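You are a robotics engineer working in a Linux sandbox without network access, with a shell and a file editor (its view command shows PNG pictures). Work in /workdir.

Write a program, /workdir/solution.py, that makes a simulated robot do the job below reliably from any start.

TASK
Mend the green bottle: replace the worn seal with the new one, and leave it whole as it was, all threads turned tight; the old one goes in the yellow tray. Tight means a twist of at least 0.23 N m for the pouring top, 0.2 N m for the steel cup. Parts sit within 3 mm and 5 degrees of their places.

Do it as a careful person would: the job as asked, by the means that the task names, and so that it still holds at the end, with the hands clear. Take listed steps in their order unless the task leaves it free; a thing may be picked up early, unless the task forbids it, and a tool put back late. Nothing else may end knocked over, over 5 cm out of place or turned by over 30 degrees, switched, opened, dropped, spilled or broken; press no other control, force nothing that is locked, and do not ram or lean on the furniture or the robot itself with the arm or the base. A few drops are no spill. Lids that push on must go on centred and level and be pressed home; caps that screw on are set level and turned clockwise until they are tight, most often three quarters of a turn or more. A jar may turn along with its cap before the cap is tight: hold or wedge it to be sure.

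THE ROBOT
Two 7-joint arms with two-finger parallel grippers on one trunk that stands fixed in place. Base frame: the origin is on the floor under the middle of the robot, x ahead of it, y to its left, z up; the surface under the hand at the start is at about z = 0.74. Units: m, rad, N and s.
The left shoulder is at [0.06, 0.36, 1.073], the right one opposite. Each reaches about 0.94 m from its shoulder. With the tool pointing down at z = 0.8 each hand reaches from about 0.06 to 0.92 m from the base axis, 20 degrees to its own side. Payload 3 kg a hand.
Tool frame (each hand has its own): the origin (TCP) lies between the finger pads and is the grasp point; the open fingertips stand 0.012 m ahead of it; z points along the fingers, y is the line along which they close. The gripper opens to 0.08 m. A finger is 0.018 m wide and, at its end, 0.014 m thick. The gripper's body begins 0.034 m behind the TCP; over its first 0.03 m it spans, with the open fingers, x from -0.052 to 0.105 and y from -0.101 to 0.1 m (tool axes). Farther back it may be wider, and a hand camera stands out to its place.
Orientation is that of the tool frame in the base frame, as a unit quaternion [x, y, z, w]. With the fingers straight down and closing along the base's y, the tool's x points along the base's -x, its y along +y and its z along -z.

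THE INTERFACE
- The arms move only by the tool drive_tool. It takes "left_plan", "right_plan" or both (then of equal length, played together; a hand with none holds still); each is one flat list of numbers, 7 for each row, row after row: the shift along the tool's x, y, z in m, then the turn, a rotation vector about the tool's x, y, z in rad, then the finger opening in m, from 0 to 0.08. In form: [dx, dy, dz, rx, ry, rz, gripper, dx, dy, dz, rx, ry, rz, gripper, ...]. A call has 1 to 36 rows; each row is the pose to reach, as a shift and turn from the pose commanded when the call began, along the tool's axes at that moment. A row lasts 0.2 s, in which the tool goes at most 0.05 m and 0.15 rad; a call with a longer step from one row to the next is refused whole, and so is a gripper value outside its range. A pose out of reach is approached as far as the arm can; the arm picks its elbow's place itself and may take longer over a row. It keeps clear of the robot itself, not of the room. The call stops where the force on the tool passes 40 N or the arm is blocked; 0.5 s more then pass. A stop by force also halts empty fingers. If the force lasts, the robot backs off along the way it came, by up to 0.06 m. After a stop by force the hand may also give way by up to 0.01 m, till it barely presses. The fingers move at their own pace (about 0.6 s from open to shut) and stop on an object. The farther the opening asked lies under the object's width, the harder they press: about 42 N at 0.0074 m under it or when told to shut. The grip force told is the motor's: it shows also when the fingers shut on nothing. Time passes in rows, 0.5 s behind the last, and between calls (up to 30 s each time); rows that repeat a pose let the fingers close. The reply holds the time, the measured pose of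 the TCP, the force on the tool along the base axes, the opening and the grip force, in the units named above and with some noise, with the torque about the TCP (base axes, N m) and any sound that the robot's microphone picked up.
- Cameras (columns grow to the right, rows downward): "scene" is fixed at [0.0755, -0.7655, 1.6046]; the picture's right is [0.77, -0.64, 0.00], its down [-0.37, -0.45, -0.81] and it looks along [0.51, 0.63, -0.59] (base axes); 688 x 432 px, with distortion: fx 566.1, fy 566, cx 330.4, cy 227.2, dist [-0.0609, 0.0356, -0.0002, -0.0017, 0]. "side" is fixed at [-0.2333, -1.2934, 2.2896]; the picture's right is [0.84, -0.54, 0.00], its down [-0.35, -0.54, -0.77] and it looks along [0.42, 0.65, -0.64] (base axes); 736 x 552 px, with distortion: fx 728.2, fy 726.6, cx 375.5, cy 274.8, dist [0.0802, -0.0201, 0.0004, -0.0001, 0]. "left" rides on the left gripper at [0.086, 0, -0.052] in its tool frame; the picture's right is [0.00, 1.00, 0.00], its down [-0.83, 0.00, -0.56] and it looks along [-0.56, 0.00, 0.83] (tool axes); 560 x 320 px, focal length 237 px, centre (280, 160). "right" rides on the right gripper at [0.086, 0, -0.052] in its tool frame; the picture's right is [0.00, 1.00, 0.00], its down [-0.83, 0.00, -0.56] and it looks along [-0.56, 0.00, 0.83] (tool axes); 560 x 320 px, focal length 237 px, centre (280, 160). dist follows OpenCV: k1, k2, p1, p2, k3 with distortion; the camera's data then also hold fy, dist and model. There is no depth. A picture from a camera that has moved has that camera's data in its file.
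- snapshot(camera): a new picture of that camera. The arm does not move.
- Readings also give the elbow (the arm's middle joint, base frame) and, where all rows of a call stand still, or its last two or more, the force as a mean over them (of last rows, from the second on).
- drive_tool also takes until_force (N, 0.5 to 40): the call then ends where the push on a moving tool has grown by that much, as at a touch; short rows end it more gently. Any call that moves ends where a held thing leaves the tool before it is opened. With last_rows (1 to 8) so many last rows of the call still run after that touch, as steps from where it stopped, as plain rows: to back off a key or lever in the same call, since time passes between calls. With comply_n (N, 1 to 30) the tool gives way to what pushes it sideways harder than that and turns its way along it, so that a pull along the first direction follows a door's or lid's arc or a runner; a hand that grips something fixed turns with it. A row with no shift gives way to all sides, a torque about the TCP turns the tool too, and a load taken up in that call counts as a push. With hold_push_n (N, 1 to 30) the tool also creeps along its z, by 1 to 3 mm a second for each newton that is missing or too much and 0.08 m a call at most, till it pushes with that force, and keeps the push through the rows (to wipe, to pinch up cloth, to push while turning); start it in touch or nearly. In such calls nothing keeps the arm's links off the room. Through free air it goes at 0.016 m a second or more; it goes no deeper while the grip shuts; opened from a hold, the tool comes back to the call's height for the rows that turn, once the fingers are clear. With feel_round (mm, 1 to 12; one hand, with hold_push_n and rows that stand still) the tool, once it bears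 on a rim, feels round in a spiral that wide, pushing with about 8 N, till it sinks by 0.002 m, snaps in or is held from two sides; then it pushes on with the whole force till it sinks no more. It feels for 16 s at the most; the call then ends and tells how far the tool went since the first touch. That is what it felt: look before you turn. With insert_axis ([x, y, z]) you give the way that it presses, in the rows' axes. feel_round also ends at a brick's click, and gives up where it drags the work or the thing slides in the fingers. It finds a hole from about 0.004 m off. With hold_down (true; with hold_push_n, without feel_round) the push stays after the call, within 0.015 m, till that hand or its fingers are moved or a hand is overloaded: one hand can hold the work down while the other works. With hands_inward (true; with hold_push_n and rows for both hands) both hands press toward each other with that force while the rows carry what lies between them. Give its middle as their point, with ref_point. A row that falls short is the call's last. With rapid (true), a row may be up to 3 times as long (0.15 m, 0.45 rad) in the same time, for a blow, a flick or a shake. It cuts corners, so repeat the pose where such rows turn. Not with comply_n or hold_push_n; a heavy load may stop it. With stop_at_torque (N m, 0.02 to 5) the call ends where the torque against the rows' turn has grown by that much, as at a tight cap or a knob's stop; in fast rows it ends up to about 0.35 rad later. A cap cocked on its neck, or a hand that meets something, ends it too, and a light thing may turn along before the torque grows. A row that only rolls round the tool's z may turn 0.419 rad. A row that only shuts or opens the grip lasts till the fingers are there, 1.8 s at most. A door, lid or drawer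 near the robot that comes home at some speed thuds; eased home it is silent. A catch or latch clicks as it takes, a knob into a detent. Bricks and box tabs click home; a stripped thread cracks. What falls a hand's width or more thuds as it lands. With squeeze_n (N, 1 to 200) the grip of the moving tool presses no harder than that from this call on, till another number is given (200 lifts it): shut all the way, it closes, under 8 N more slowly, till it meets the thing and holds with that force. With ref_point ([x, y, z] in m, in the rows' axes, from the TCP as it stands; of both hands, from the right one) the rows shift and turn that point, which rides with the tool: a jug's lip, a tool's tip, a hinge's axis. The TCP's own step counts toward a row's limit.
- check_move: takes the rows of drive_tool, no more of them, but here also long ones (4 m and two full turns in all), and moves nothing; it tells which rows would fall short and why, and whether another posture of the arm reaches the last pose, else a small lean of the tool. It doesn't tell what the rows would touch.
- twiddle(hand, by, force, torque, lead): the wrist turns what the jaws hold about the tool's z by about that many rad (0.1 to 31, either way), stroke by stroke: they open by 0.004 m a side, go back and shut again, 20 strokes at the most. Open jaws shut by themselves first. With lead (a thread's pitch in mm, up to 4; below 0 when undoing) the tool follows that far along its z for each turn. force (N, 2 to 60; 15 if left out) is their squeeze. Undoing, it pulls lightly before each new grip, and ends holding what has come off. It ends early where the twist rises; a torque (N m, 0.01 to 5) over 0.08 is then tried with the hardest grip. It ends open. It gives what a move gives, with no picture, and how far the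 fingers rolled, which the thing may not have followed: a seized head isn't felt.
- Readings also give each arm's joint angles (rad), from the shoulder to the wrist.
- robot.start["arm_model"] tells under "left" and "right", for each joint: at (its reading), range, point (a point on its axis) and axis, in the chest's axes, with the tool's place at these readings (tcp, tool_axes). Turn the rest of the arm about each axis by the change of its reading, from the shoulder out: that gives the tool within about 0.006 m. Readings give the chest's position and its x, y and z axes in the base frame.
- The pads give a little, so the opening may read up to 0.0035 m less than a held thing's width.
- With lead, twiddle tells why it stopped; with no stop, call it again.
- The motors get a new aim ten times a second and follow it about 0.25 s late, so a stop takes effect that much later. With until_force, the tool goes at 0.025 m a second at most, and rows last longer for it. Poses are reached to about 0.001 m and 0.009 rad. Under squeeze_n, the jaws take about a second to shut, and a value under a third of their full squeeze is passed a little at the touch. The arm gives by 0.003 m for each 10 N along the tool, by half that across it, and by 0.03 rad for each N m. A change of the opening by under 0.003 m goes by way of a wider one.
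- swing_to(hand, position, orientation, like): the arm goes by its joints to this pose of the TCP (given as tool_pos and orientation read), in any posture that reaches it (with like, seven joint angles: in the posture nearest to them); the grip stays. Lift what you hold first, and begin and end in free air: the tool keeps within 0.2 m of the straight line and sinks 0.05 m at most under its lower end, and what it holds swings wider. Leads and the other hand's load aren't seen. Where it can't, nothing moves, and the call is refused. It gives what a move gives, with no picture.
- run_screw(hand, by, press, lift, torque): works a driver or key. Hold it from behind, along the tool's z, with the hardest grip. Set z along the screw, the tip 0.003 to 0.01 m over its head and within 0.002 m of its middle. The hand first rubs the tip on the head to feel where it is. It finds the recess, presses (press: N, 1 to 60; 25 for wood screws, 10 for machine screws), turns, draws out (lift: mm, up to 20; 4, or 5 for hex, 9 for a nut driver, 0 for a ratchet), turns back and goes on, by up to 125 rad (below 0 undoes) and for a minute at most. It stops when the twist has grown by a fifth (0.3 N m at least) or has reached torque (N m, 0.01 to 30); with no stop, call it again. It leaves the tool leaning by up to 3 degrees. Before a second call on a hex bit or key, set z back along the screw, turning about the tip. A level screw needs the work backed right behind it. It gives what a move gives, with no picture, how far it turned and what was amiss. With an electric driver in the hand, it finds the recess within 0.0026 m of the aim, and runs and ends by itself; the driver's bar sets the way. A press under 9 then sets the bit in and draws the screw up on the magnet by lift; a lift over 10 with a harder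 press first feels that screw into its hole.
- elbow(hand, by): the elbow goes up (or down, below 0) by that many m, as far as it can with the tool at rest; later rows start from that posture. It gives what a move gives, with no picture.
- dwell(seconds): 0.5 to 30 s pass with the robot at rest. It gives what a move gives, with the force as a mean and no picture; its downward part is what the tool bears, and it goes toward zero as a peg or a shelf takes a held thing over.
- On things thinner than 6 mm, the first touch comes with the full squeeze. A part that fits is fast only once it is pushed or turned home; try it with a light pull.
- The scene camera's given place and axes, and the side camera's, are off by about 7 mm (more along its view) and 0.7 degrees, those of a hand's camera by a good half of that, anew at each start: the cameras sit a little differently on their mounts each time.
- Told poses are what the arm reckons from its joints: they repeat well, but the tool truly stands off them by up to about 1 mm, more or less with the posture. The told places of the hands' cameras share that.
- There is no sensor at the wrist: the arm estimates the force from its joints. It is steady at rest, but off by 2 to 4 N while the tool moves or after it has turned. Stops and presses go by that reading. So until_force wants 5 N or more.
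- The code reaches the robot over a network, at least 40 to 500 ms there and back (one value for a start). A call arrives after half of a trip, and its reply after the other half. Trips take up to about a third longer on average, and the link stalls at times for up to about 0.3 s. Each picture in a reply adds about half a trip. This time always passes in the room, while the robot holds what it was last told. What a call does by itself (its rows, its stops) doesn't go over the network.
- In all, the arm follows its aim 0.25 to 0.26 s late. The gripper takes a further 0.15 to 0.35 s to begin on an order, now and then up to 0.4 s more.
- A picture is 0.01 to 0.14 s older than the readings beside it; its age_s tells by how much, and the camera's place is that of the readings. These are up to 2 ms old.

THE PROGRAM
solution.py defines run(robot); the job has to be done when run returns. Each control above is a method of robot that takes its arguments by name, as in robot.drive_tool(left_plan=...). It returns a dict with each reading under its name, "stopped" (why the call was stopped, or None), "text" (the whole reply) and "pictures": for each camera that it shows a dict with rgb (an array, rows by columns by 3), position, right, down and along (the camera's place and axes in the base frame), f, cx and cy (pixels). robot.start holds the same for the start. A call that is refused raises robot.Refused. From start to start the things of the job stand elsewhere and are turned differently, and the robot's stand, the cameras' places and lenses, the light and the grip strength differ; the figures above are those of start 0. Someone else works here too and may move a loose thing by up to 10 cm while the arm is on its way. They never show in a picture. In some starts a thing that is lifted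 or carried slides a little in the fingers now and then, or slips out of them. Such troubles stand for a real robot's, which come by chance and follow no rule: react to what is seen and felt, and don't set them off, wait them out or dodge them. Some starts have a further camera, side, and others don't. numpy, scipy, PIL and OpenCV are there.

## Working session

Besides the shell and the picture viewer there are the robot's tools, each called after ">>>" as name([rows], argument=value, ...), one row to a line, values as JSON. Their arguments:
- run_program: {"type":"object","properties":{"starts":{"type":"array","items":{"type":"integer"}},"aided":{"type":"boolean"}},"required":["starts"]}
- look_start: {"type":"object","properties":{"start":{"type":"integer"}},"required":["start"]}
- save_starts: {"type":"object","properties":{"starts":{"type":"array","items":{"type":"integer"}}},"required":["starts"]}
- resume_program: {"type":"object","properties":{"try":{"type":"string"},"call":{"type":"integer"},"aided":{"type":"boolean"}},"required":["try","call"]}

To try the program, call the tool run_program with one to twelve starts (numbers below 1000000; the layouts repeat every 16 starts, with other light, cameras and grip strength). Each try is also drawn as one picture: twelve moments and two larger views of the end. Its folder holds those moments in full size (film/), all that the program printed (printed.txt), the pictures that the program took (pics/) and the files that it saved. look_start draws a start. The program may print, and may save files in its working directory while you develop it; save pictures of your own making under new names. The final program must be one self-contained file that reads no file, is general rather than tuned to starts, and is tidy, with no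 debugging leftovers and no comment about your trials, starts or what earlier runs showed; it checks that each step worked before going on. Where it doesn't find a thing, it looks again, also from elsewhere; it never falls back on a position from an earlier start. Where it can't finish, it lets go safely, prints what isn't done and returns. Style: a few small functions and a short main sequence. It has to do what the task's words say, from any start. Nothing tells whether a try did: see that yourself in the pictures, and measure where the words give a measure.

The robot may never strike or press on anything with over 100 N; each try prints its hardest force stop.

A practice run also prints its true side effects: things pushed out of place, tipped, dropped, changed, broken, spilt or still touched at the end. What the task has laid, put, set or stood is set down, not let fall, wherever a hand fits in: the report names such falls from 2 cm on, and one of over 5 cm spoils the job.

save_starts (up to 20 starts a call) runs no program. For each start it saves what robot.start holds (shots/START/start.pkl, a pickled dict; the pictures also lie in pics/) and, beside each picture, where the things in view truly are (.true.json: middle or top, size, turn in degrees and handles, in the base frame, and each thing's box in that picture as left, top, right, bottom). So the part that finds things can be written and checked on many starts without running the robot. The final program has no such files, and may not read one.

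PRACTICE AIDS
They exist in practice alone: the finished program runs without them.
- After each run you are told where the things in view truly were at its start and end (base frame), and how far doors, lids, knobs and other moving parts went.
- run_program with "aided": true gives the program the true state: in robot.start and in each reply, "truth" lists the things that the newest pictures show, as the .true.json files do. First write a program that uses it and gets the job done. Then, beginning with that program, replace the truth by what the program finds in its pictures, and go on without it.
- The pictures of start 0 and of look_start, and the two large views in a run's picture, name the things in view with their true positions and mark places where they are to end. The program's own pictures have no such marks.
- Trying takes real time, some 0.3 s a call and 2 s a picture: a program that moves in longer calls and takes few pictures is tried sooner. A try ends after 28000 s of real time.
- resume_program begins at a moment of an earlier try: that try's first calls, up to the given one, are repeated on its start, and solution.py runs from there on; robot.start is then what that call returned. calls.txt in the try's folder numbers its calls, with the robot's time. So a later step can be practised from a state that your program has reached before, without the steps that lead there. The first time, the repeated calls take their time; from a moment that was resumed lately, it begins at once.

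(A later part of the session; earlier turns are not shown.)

View /tmp/m_scene0.png

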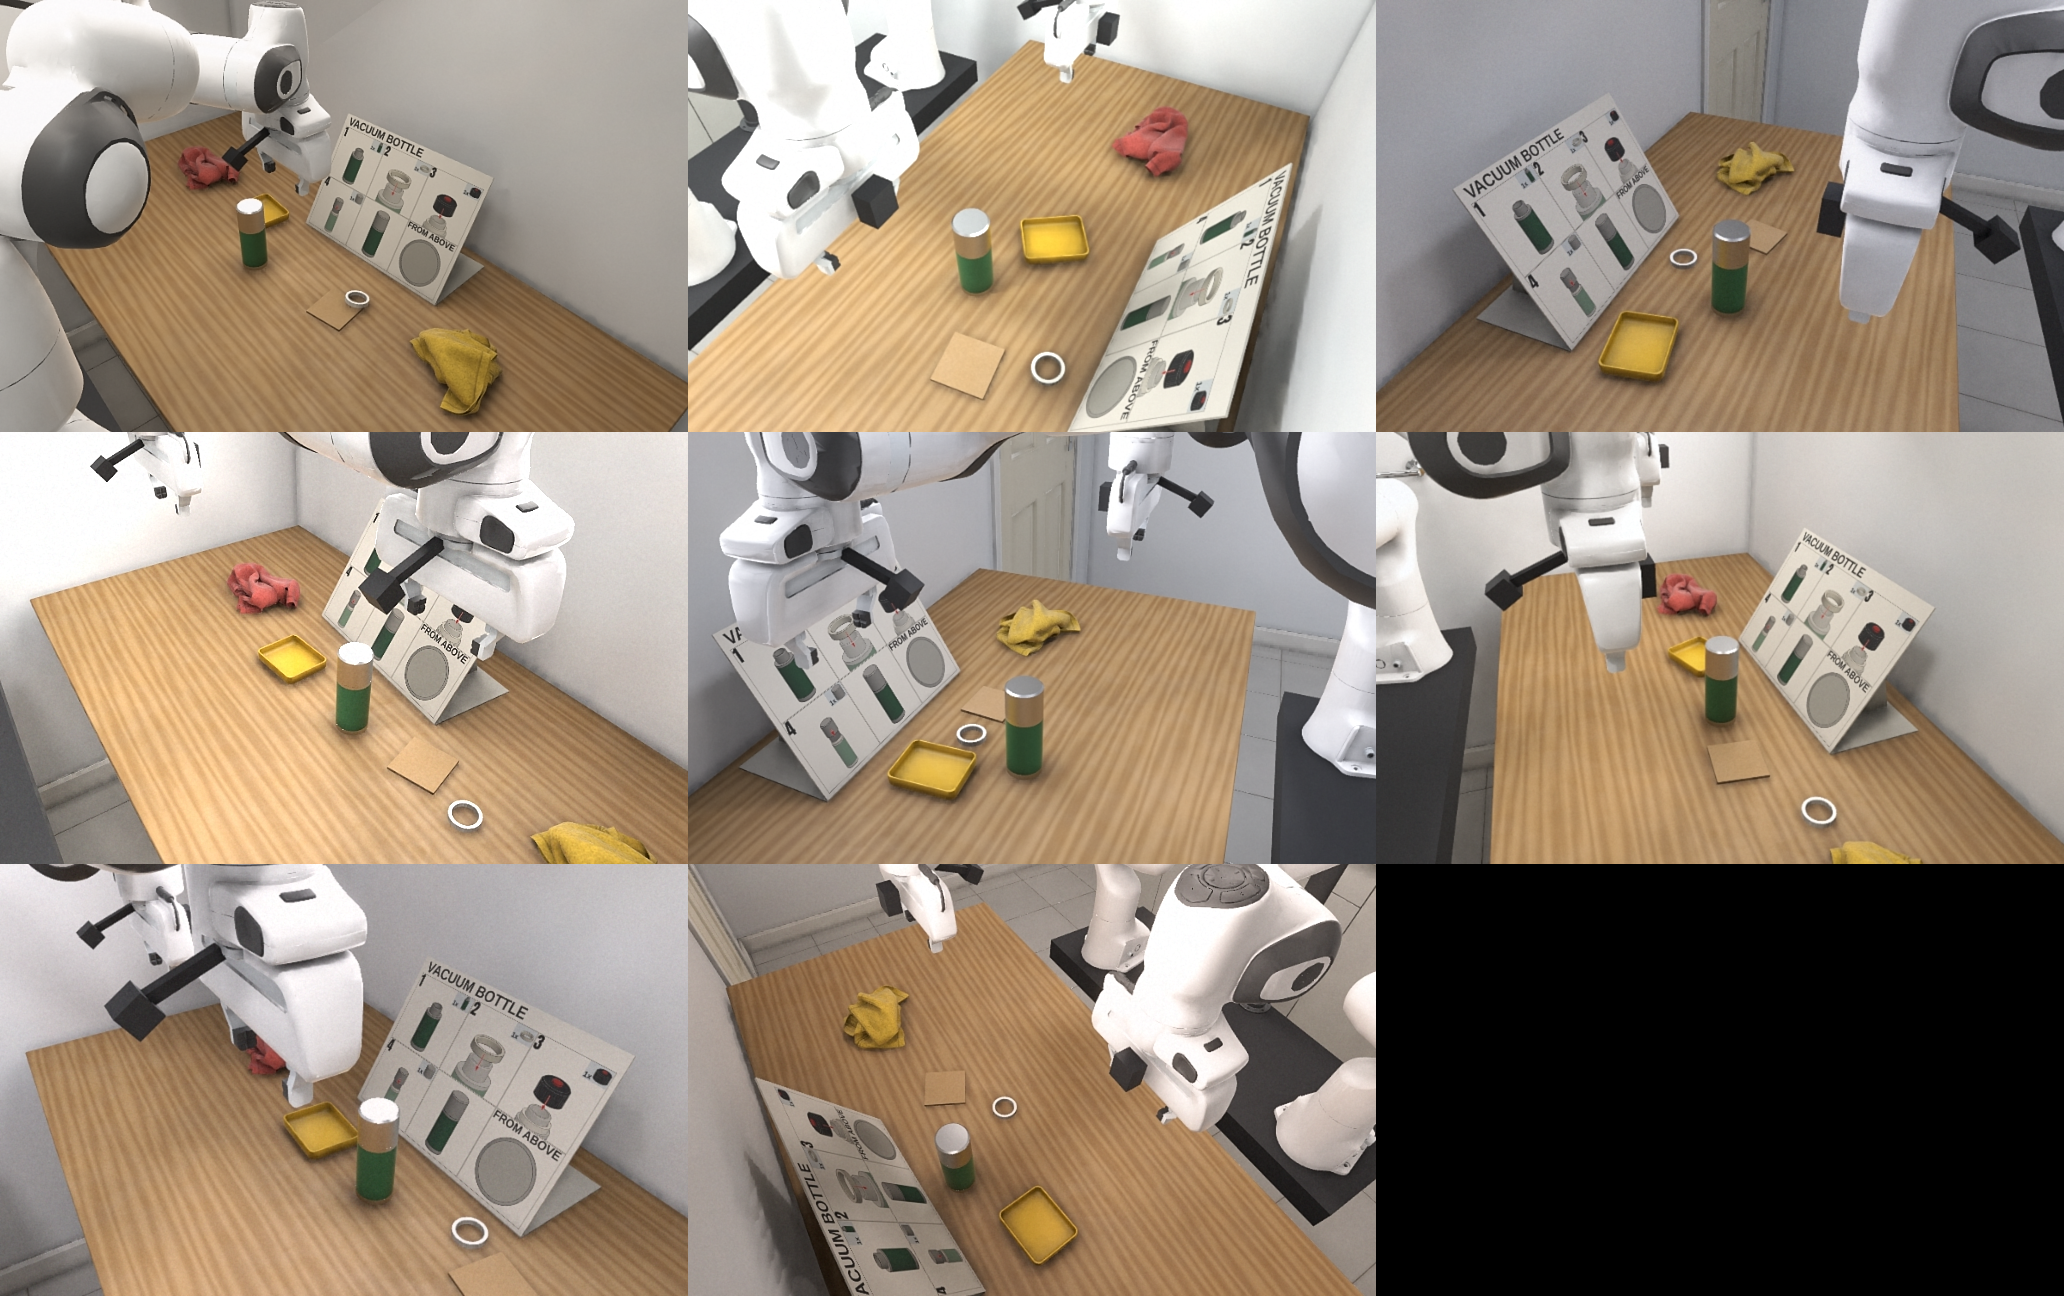

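View /tmp/m_right0.png

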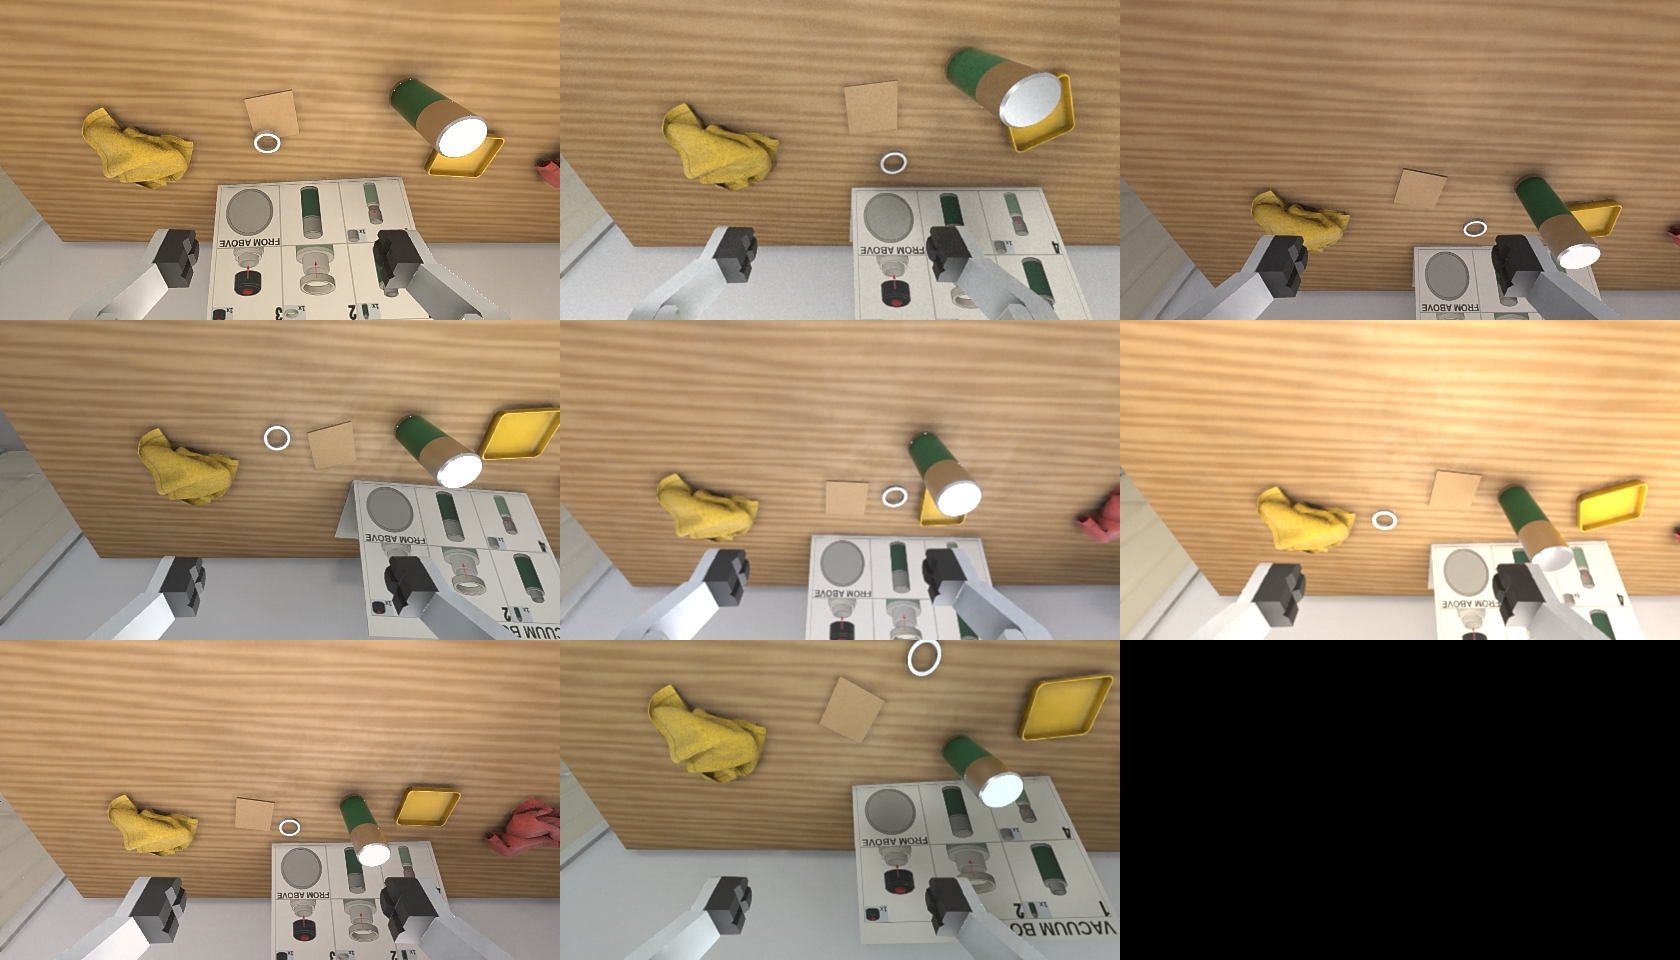

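```bash
mkdir -p /workdir/dev; cd /workdir/dev; cat > lib0.py <<'E'
import numpy as np, cv2, math
from scipy.spatial.transform import Rotation as Rot
np.set_printoptions(precision=4, suppress=True, linewidth=160)
UP=np.array([0,0,1.])
def frame(azim, pitch):
    """tool pointing along azimuth, pitched `pitch` from straight down; camera on the trailing (lower) side"""
    return (Rot.from_euler('z',azim)*Rot.from_euler('y',-pitch)*Rot.from_quat([0,1,0,0]))
def side_frame(azim, dip):
    """tool pointing along azimuth, dipping below horizontal, camera on top"""
    z=np.array([math.cos(azim)*math.cos(dip), math.sin(azim)*math.cos(dip), -math.sin(dip)])
    x=UP-z*z[2]; x/=np.linalg.norm(x)
    return Rot.from_matrix(np.c_[x,np.cross(z,x),z])
class B:
    def __init__(s,robot):
        s.r=robot; s.last=robot.start; s.truth={}
        s.grip={h:0.08 if s.last[h+'_grip_width']>0.078 else 0.0 for h in('left','right')}
        s.note(robot.start)
    def note(s,rep):
        if 'left_tool_pos' in rep: s.last=rep
        t=rep.get('truth')
        if t:
            for th in (t['things'] if isinstance(t,dict) else t): s.truth[th['name']]=th
        return rep
    def pose(s,h):
        return np.array(s.last[h+'_tool_pos']), Rot.from_quat(s.last[h+'_orientation'])
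    def show(s,h,tag=''):
        l=s.last
        print(tag,h,'t',l['time_s'],'p',l[h+'_tool_pos'],'F',l[h+'_ft_force'],'T',l[h+'_wrist_torque'],'w',l[h+'_grip_width'],l[h+'_grip_force'],'q',l[h+'_joint angles'],'stop',l['stopped'])
    def rows(s,h,p,R,g,step=0.04,astep=0.13):
        p0,R0=s.pose(h)
        p=p0 if p is None else np.array(p); R=R0 if R is None else R
        d=R0.inv().apply(p-p0); rv=(R0.inv()*R).as_rotvec()
        n=max(1,math.ceil(np.linalg.norm(d)/step),math.ceil(np.linalg.norm(rv)/astep))
        return [[*(d*k/n),*(rv*k/n),g] for k in range(1,n+1)]
    def drive(s,h,rows,**kw):
        s.grip[h]=rows[-1][6]
        return s.note(s.r.drive_tool(**{h+'_plan':[float(v) for r in rows for v in r]},**kw))
    def move(s,h,p=None,R=None,g=None,step=0.04,astep=0.13,hold=0,**kw):
        g=s.grip[h] if g is None else g
        while True:
            rows=s.rows(h,p,R,g,step,astep)
            if len(rows)+hold<=36: return s.drive(h,rows+[rows[-1]]*hold,**kw)
            rep=s.drive(h,rows[:30],**kw)
            if rep['stopped']: return rep
    def setgrip(s,h,g,n=1,**kw):
        return s.drive(h,[[0,0,0,0,0,0,g]]*n,**kw)
    def snap(s,c):
        return s.note(s.r.snapshot(camera=c))['pictures'][c]
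E
cat > e1.py <<'E'
def run(robot):
    b=B(robot)
    print(robot.start.get('truth'))
    print([k for k in dir(robot) if not k.startswith('_')])
    rep=b.move('right',[0.70,-0.06,0.98],frame(0,0.25))
    print(rep['text']); print(rep.keys(), list(rep['pictures']))
    rep=b.snap('right'); print(b.last['text'])
    b.move('right',[0.74,-0.14,0.95],frame(0,0.3)); b.snap('right')
    b.move('right',[0.76,-0.02,0.97],frame(0,0.3)); b.snap('right')
    b.move('right',[0.60,-0.12,0.95],frame(0,0.0)); 
    b.move('right',[0.695,-0.121,0.82],frame(0,0.0)); b.snap('right')
    b.move('right',[0.60,-0.12,1.0],frame(0,0.0)); 
    b.move('right',[0.599,0.133,0.96],frame(0,0.0)); b.snap('right'); b.show('right')
E
cat lib0.py e1.py > ../solution.py
```

```text
(no output)
```

>>> run_program(starts=[0], aided=true)

```text
start 0: the program ran to its end; ended at 13 s after 12 calls; force stops 0; side effects: none; picture: runs/002_start0/film.png
truly, at the start (base frame, m): vacuum bottle middle [0.599, 0.133, 0.808], turned -84.0 degrees; new seal middle [0.695, -0.121, 0.75], turned -10.0 degrees; steel cup middle [0.599, 0.133, 0.881], turned -84.0 degrees; scrap tray top [0.724, 0.284, 0.744], turned -94.0 degrees; seal card middle [0.643, -0.109, 0.743], turned -79.0 degrees
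truly, at the end (base frame, m): vacuum bottle middle [0.599, 0.133, 0.808], turned -84.0 degrees; new seal middle [0.695, -0.121, 0.75], turned -10.0 degrees; steel cup middle [0.599, 0.133, 0.881], turned -84.0 degrees; scrap tray top [0.724, 0.284, 0.744], turned -94.0 degrees; yellow tray middle [0.724, 0.284, 0.751], turned -94.0 degrees; seal card middle [0.643, -0.109, 0.743], turned -79.0 degrees; leaflet middle [0.897, -0.024, 0.873], turned -86.0 degrees
855, 0.906]}, {'name': 'scrap tray', 'top': [0.724, 0.284, 0.744], 'size': [0.114, 0.094], 'yaw': -94.0}, {'name': 'seal card', 'centre': [0.643, -0.109, 0.743], 'size': [0.09, 0.09, 0.006], 'yaw': -79.0, 'tilt': 0, 'foot_top_z': [0.74, 0.746]}]
['Refused', 'start']
time_s: 1.9
left_tool_pos: [0.507, 0.3737, 1.1303]
left_orientation: [0.0, 1.0, 0.0, 0.001]
left_ft_force: [0.2, -0.6, 0.2]
left_wrist_torque: [0.1, 0.04, -0.09]
left_grip_width: 0.0801
left_grip_force: 0.1
left_joint angles: [0.0, -0.342, -0.026, 2.281, -0.01, 1.201, -0.021]
left_elbow: [0.0309, 0.3621, 1.398]
right_tool_pos: [0.6994, -0.06, 0.9802]
right_orientation: [0.001, 0.992, -0.002, 0.124]
right_ft_force: [-0.1, 1.2, -0.8]
right_wrist_torque: [-0.13, -0.21, 0.31]
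right_grip_width: 0.0801
right_grip_force: 0.1
right_joint angles: [0.394, 0.466, 0.068, 1.724, -0.209, 0.742, 0.595]
right_elbow: [0.257, -0.272, 1.318]
right joints allow a turn about the tool's z of: [2.094, -4.538]
chest position: [-0.0003, 0.0, 1.0732]
chest axes: [[1.0, 0.0, 0.0003], [0.0, 1.0, -0.0001], [-0.0003, 0.0001, 1.0]]
dict_keys(['stopped', 'text', 'time_s', 'left_tool_pos', 'left_orientation', 'left_ft_force', 'left_wrist_torque', 'left_grip_width', 'left_grip_force', 'left_joint angles', 'left_elbow', 'right_tool_pos', 'right_orientation', 'right_ft_force', 'right_wrist_torque', 'right_grip_width', 'right_grip_force', 'right_joint angles', 'right_elbow', "right joints allow a turn about the tool's z of", 'chest position', 'chest axes', 'truth', 'pictures']) []
time_s: 1.9
left_tool_pos: [0.507, 0.3737, 1.1303]
left_orientation: [0.0, 1.0, 0.0, 0.001]
left_ft_force: [0.2, -0.6, 0.2]
left_wrist_torque: [0.1, 0.04, -0.09]
left_grip_width: 0.0801
left_grip_force: 0.1
left_joint angles: [0.0, -0.342, -0.026, 2.281, -0.01, 1.201, -0.021]
left_elbow: [0.0309, 0.3621, 1.398]
right_tool_pos: [0.6994, -0.06, 0.9802]
right_orientation: [0.001, 0.992, -0.002, 0.124]
right_ft_force: [-0.1, 1.2, -0.8]
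right_wrist_torque: [-0.13, -0.21, 0.31]
right_grip_width: 0.0801
right_grip_force: 0.1
right_joint angles: [0.394, 0.466, 0.068, 1.724, -0.209, 0.742, 0.595]
right_elbow: [0.257, -0.272, 1.318]
right joints allow a turn about the tool's z of: [2.094, -4.538]
chest position: [-0.0003, 0.0, 1.0732]
chest axes: [[1.0, 0.0, 0.0003], [0.0, 1.0, -0.0001], [-0.0003, 0.0001, 1.0]]
 right t 12.7 p [0.5987, 0.133, 0.9592] F [1.5, 0.3, 0.2] T [0.19, -0.1, -0.03] w 0.0801 0.0 q [0.604, 0.693, 0.188, 1.353, -0.136, 1.114, 0.81] stop None
```

```bash
cd /workdir; ls -R runs; cat runs/002_start0/calls.txt; cat > dev/mont.py <<'E'
import sys
from PIL import Image, ImageDraw
import os
out=sys.argv[1]; cols=int(sys.argv[2]); sc=float(sys.argv[3]); fs=sys.argv[4:]
ims=[Image.open(f).convert('RGB') for f in fs]
ims=[im.resize((int(im.width*sc),int(im.height*sc)),Image.BICUBIC) for im in ims]
w=max(i.width for i in ims); h=max(i.height for i in ims)
M=Image.new('RGB',(w*cols,h*((len(ims)+cols-1)//cols)))
for i,im in enumerate(ims):
    ImageDraw.Draw(im).text((3,3),'/'.join(fs[i].split('/')[-3::2]),fill=(255,0,255)); M.paste(im,((i%cols)*w,(i//cols)*h))
M.save(out)
E
python3 dev/mont.py /tmp/m.png 2 1.6 runs/002_start0/pics/*right.png
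```

```text
runs:
002_start0

runs/002_start0:
calls.txt
film
film.png
pics
printed.txt
solution.py

runs/002_start0/film:
00_0s.png
01_0s.png
02_5s.png
03_5s.png
04_5s.png
05_5s.png
06_11s.png
07_11s.png
08_11s.png
09_11s.png
10_13s.png
11_13s.png

runs/002_start0/pics:
000_left.json
000_left.png
000_right.json
000_right.png
000_scene.json
000_scene.png
000_side.json
000_side.png
002_right.json
002_right.png
004_right.json
004_right.png
006_right.json
006_right.png
010_right.json
010_right.png
014_right.json
014_right.png
1 1.9 s drive_tool
2 2.0 s snapshot
3 3.3 s drive_tool
4 3.5 s snapshot
5 5.0 s drive_tool
6 5.2 s snapshot
7 6.9 s drive_tool
8 8.5 s drive_tool
9 8.7 s snapshot
10 10.6 s drive_tool
11 12.7 s drive_tool
12 12.8 s snapshot
```

View /tmp/m.png

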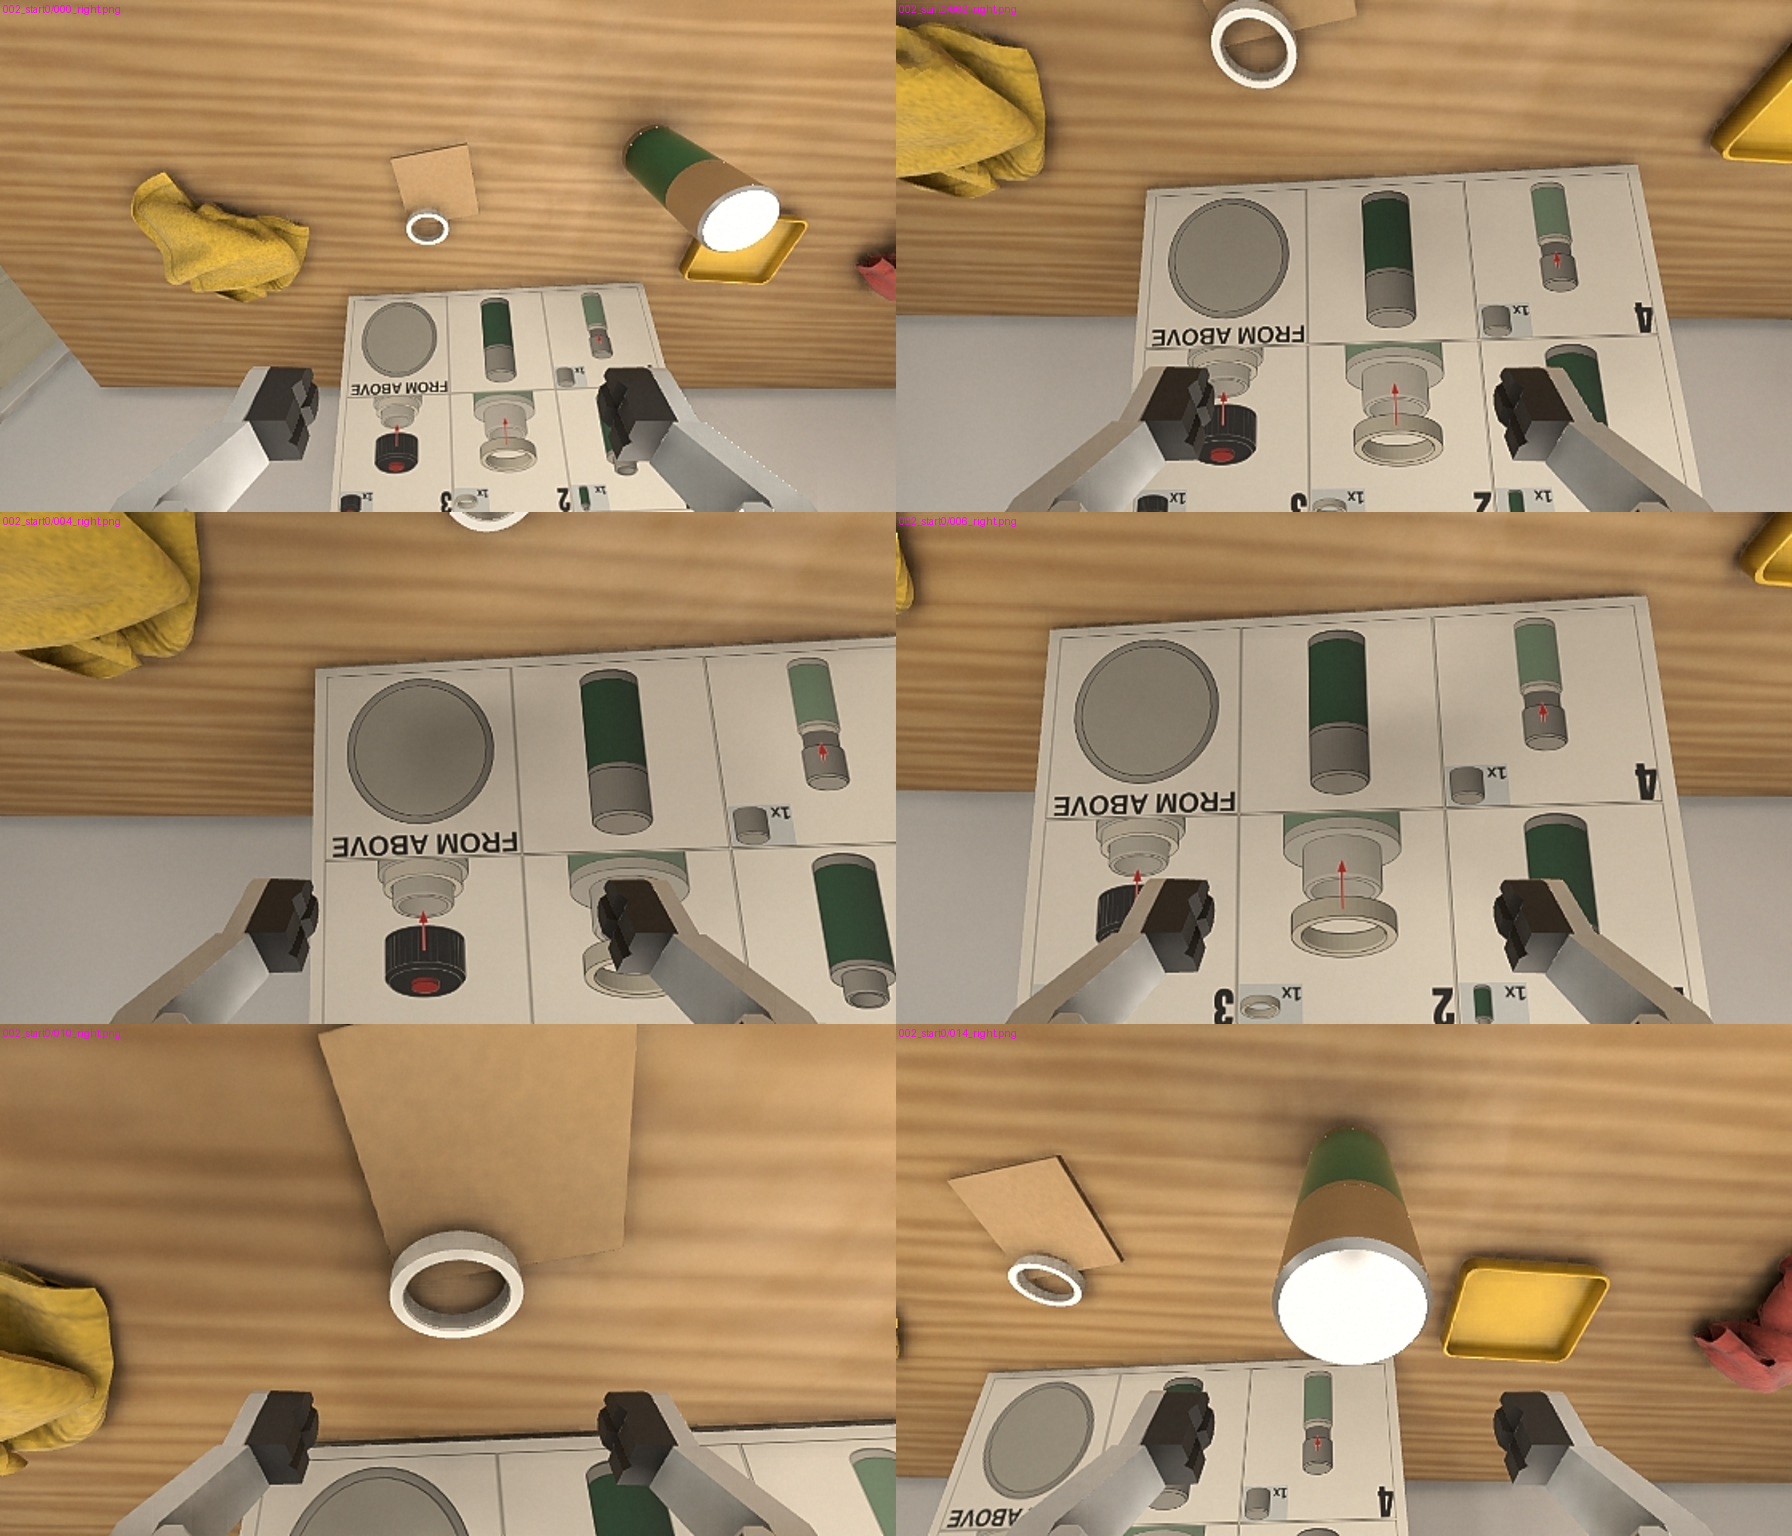

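```bash
cd /workdir/dev; cat > kin.py <<'E'
class Arm:
    def __init__(s,start,h):
        m=start['arm_model'][h]
        s.at=np.array(m['at']); s.rng=np.array(m['range']); s.pt=np.array(m['point']); s.ax=np.array(m['axis'])
        s.ax/=np.linalg.norm(s.ax,axis=1)[:,None]
        s.tcp=np.array(m['tcp']); s.R=Rot.from_matrix(np.array(m['tool_axes']).T).as_matrix()
        s.o=np.array(start['chest position'])
    def fk(s,q):
        R=np.eye(3); t=s.o.copy(); P=[];A=[]
        for i in range(7):
            P.append(R@s.pt[i]+t); A.append(R@s.ax[i])
            Ri=cv2.Rodrigues(s.ax[i]*(q[i]-s.at[i]))[0]
            t=t+R@(s.pt[i]-Ri@s.pt[i]); R=R@Ri
        return R@s.tcp+t, R@s.R, np.array(P), np.array(A)
    def ik(s,p,R,q,it=100,margin=0.05):
        q=np.array(q,float); R=R.as_matrix()
        for _ in range(it):
            pp,RR,P,A=s.fk(q)
            e=np.r_[p-pp,0.3*cv2.Rodrigues(R@RR.T)[0].ravel()]
            if np.linalg.norm(e)<2e-4: break
            J=np.r_[np.cross(A,pp-P).T,0.3*A.T]
            dq=J.T@np.linalg.solve(J@J.T+1e-4*np.eye(6),e)
            dq*=min(1,0.3/np.abs(dq).max())
            q=np.clip(q+dq,s.rng[:,0]+margin,s.rng[:,1]-margin)
        return q,np.linalg.norm(e)
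E
cat > t1.py <<'E'
exec(open('lib0.py').read()); exec(open('kin.py').read())
import pickle
d=pickle.load(open('../shots/0/start.pkl','rb'))
for h in ('left','right'):
    a=Arm(d,h); print(a.at,a.rng.T)
a=Arm(d,'right')
print(a.fk([0.394, 0.466, 0.068, 1.724, -0.209, 0.742, 0.595])[:2])
rng=np.random.default_rng(0)
for h,sg in (('left',-1),):
  a=Arm(d,h)
  for p in [(0.5,0,0.8),(0.6,0.13,0.8),(0.56,-0.157,0.8),(0.75,-0.07,0.8),(0.77,0.065,0.8)]:
    for az in (0,30,45,60,90):
        sols=[]
        for k in range(30):
            q,e=a.ik(np.array(p),side_frame(sg*math.radians(az),math.radians(10)),rng.uniform(a.rng[:,0],a.rng[:,1])*0.7,margin=0.1)
            if e<1e-3:
                P=a.fk(q)[2]
                sols.append((P[3][2]+P[4][2]*2,q,P[3],P[4]))
        if sols:
            _,q,el,wr=max(sols,key=lambda x:x[0]); print(h,p,az,len(sols),q.round(2),el.round(2),wr.round(2))
        else: print(h,p,az,'none')
E
python3 t1.py
```

```text
[ 0.     -0.3424 -0.0272  2.2817 -0.0098  1.2017 -0.0216] [[-2.8623 -1.7279 -2.8623  0.1047 -2.8623 -0.576  -3.6477]
 [ 2.8623  1.7279  2.8623  3.0369  2.8623  3.1241  2.0769]]
[ 0.38   -0.0168  0.126   1.986   0.0024  1.1722  0.5051] [[-2.8623 -1.7279 -2.8623  0.1047 -2.8623 -0.576  -3.6477]
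 [ 2.8623  1.7279  2.8623  3.0369  2.8623  3.1241  2.0769]]
(array([ 0.7002, -0.0611,  0.9801]), array([[-0.9698,  0.0044,  0.244 ],
       [ 0.0036,  1.    , -0.0038],
       [-0.244 , -0.0029, -0.9698]]))
left (0.5, 0, 0.8) 0 18 [ 0.79  0.65  0.14  2.27 -2.2   1.33 -0.23] [0.23 0.17 1.28] [0.31 0.02 0.92]
left (0.5, 0, 0.8) 30 6 [ 1.38  0.7  -0.53  2.38 -2.76  1.14  0.26] [0.15 0.11 1.27] [0.32 0.07 0.92]
left (0.5, 0, 0.8) 45 7 [-0.31  0.88  0.78  2.37  2.76  1.08 -0.52] [0.35 0.39 1.23] [0.4  0.17 0.91]
left (0.5, 0, 0.8) 60 8 [ 0.23  0.63  0.27  2.35  2.54  1.16 -0.03] [0.3  0.28 1.28] [0.41 0.16 0.92]
left (0.5, 0, 0.8) 90 12 [0.23 0.7  0.16 2.17 1.84 1.21 0.25] [0.32 0.29 1.26] [0.48 0.19 0.92]
left (0.6, 0.13, 0.8) 0 6 [ 0.64  0.63 -0.07  2.3  -2.53  1.19 -0.09] [0.27 0.21 1.28] [0.41 0.14 0.92]
left (0.6, 0.13, 0.8) 30 4 [-0.77  1.1   0.93  2.28  2.69  0.94 -0.72] [0.32 0.53 1.17] [0.46 0.28 0.9 ]
left (0.6, 0.13, 0.8) 45 10 [-2.46 -0.67  2.76  2.33  2.69  1.33  0.29] [0.28 0.22 1.27] [0.45 0.25 0.92]
left (0.6, 0.13, 0.8) 60 9 [-0.09  0.69  0.25  2.21  2.14  1.12  0.13] [0.32 0.36 1.27] [0.5  0.29 0.92]
left (0.6, 0.13, 0.8) 90 12 [ 0.09  0.79 -0.01  1.96  1.58  1.39  0.4 ] [0.34 0.34 1.24] [0.57 0.32 0.92]
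left (0.56, -0.157, 0.8) 0 15 [ 1.14  0.93 -0.17  1.68 -1.91  1.04 -0.46] [0.2  0.09 1.2 ] [ 0.37 -0.12  0.91]
left (0.56, -0.157, 0.8) 30 2 [ 1.01  0.83 -0.14  1.84 -2.68  0.92 -0.11] [0.22 0.12 1.23] [ 0.4  -0.05  0.92]
left (0.56, -0.157, 0.8) 45 none
left (0.56, -0.157, 0.8) 60 4 [0.51 0.85 0.24 1.84 2.71 0.9  0.02] [0.3  0.2  1.22] [0.46 0.01 0.92]
left (0.56, -0.157, 0.8) 90 14 [ 0.91  0.94 -0.33  1.73  2.21  1.29  0.56] [0.27 0.14 1.2 ] [0.51 0.03 0.91]
left (0.75, -0.07, 0.8) 0 9 [ 0.83  1.11 -0.25  1.33 -2.11  0.76 -0.46] [0.29 0.14 1.14] [ 0.56 -0.03  0.91]
left (0.75, -0.07, 0.8) 30 none
left (0.75, -0.07, 0.8) 45 7 [0.42 1.05 0.13 1.39 2.71 0.7  0.17] [0.34 0.22 1.16] [0.61 0.05 0.92]
left (0.75, -0.07, 0.8) 60 8 [0.43 1.07 0.06 1.36 2.31 0.82 0.47] [0.35 0.22 1.15] [0.62 0.08 0.91]
left (0.75, -0.07, 0.8) 90 12 [0.27 1.28 0.16 1.03 1.54 1.11 0.85] [0.37 0.26 1.09] [0.68 0.12 0.89]
left (0.77, 0.065, 0.8) 0 4 [ 1.    1.11 -0.64  1.55 -2.3   0.61  0.01] [0.27 0.12 1.15] [0.58 0.06 0.92]
left (0.77, 0.065, 0.8) 30 1 [ 2.76 -1.26 -2.27  1.57  2.73  0.62 -0.59] [0.38 0.42 1.12] [0.63 0.2  0.91]
left (0.77, 0.065, 0.8) 45 11 [ 0.62  0.98 -0.35  1.64  2.67  1.01  0.51] [0.32 0.21 1.18] [0.6  0.17 0.91]
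left (0.77, 0.065, 0.8) 60 10 [0.06 1.01 0.25 1.52 2.03 0.87 0.44] [0.37 0.32 1.17] [0.64 0.21 0.91]
left (0.77, 0.065, 0.8) 90 13 [ 0.16  1.21 -0.01  1.15  1.56  1.34  0.8 ] [0.38 0.31 1.11] [0.71 0.26 0.9 ]
```

```bash
cd /workdir/dev; cat > e2.py <<'E'
def run(robot):
    b=B(robot)
    L=Arm(robot.start,'left')
    b.move('right',[0.45,-0.35,1.05],frame(0,0))
    R=side_frame(math.radians(-90),0)
    q,e=L.ik(np.array([0.45,0.0,0.92]),R,[0.23,0.7,0.16,2.17,1.84,1.21,0.25]); print(q,e)
    rep=b.note(robot.swing_to(hand='left',position=[0.45,0.0,0.92],orientation=list(R.as_quat()),like=list(q))); b.show('left')
    b.snap('scene'); b.snap('side')
    # right camera looks at the left hand from the front
    b.move('right',[0.45,-0.2,1.0],frame(math.pi/2,0.6)); b.show('right'); b.snap('right')
    b.move('right',[0.45,-0.25,1.1],frame(0,0))
    b.move('left',[0.55,0.0,0.92],R); b.show('left')
    b.move('right',[0.38,0.03,1.08],frame(0,0.2)); b.show('right'); b.snap('right');b.snap('scene')
    b.move('right',[0.45,-0.25,1.1],frame(0,0))
    b.move('left',[0.45,0.0,0.92],side_frame(math.radians(-60),0)); b.show('left');b.snap('scene')
    b.move('left',[0.45,0.0,0.92],side_frame(math.radians(-45),0)); b.show('left');b.snap('scene')
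    b.move('left',[0.45,0.0,0.92],side_frame(math.radians(-25),0)); b.show('left');b.snap('scene')
    b.move('left',[0.45,0.0,0.92],side_frame(math.radians(-0),0)); b.show('left');b.snap('scene')
E
cat lib0.py kin.py e2.py > ../solution.py
```

```text
(no output)
```

>>> run_program(starts=[6], aided=true)

```text
start 6: the program ran to its end; ended at 32 s after 20 calls; force stops 0; side effects: none; picture: runs/003_start6/film.png
truly, at the start (base frame, m): vacuum bottle middle [0.754, -0.048, 0.808], turned -107.0 degrees; new seal middle [0.822, -0.195, 0.745], turned -106.0 degrees; steel cup middle [0.754, -0.048, 0.881], turned -107.0 degrees; scrap tray top [0.756, 0.123, 0.744], turned -93.0 degrees; yellow tray middle [0.756, 0.123, 0.751], turned -93.0 degrees; red baby t-shirt middle [0.823, 0.417, 0.76], its own corners (two of the hem, then the upper outer ends) [[0.779, 0.438, 0.741], [0.811, 0.434, 0.742], [0.761, 0.447, 0.743], [0.854, 0.363, 0.741]], the middle of its top edge [0.831, 0.486, 0.742], 28% lying open
truly, at the end (base frame, m): vacuum bottle middle [0.754, -0.048, 0.808], turned -107.0 degrees; new seal middle [0.822, -0.195, 0.745], turned -106.0 degrees; steel cup middle [0.754, -0.048, 0.881], turned -107.0 degrees; scrap tray top [0.756, 0.123, 0.744], turned -93.0 degrees; yellow tray middle [0.756, 0.123, 0.751], turned -93.0 degrees
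[0.1564 0.3753 0.2413 2.4361 1.9077 1.3686 0.2887] 9.023100150385722e-07
 left t 5.5 p [0.4494, -0.0001, 0.92] F [3.1, 1.9, -4.1] T [-0.26, 0.49, -0.19] w 0.08 0.0 q [0.141, 0.375, 0.257, 2.436, 1.902, 1.361, 0.288] stop None
 right t 10.2 p [0.4505, -0.1996, 1.0006] F [-0.1, -2.6, 1.2] T [0.03, -0.08, 0.09] w 0.08 0.1 q [0.773, -0.365, -0.545, 2.679, 0.625, 0.716, -1.791] stop None
 left t 16.2 p [0.5507, 0.0002, 0.9202] F [1.8, 1.4, -2.6] T [-0.13, 0.55, -0.14] w 0.08 0.0 q [0.126, 0.541, 0.213, 2.136, 1.798, 1.339, 0.429] stop None
 right t 19.1 p [0.3792, 0.0305, 1.0798] F [2.3, -1.1, -1.6] T [-0.01, 0.21, -0.11] w 0.08 0.1 q [0.267, -0.244, 0.632, 2.306, -0.012, 0.908, 0.901] stop None
 left t 24.8 p [0.4496, 0.0002, 0.92] F [3.2, 0.2, -1.0] T [0.14, 0.58, -0.2] w 0.08 0.1 q [0.173, 0.276, 0.394, 2.632, 2.639, 1.3, 0.033] stop None
 left t 27.2 p [0.4503, 0.0001, 0.9194] F [1.7, 1.5, -1.8] T [0.06, 0.4, -0.26] w 0.08 0.1 q [-0.548, 0.613, 1.098, 2.646, 2.845, 1.223, -0.459] stop None
 left t 29.4 p [0.4496, -0.0004, 0.9201] F [3.4, 1.0, -2.3] T [0.26, 0.45, -0.3] w 0.08 0.0 q [-0.752, 1.36, 1.18, 2.665, 2.857, 1.484, -1.21] stop None
 left t 31.6 p [0.4512, 0.0001, 0.9198] F [2.6, -0.3, -1.4] T [0.25, 0.45, 0.08] w 0.08 0.1 q [-0.517, 1.637, 1.178, 2.583, 2.857, 2.101, -1.398] stop None
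```

```bash
cd /workdir; ls runs/003_start6/pics/*.png; python3 dev/mont.py /tmp/m.png 3 1 $(ls runs/003_start6/pics/*.png | grep -v 000_)
```

```text
runs/003_start6/pics/000_left.png
runs/003_start6/pics/000_right.png
runs/003_start6/pics/000_scene.png
runs/003_start6/pics/000_side.png
runs/003_start6/pics/004_scene.png
runs/003_start6/pics/005_side.png
runs/003_start6/pics/007_right.png
runs/003_start6/pics/012_right.png
runs/003_start6/pics/014_scene.png
runs/003_start6/pics/017_scene.png
runs/003_start6/pics/019_scene.png
runs/003_start6/pics/021_scene.png
runs/003_start6/pics/023_scene.png
```

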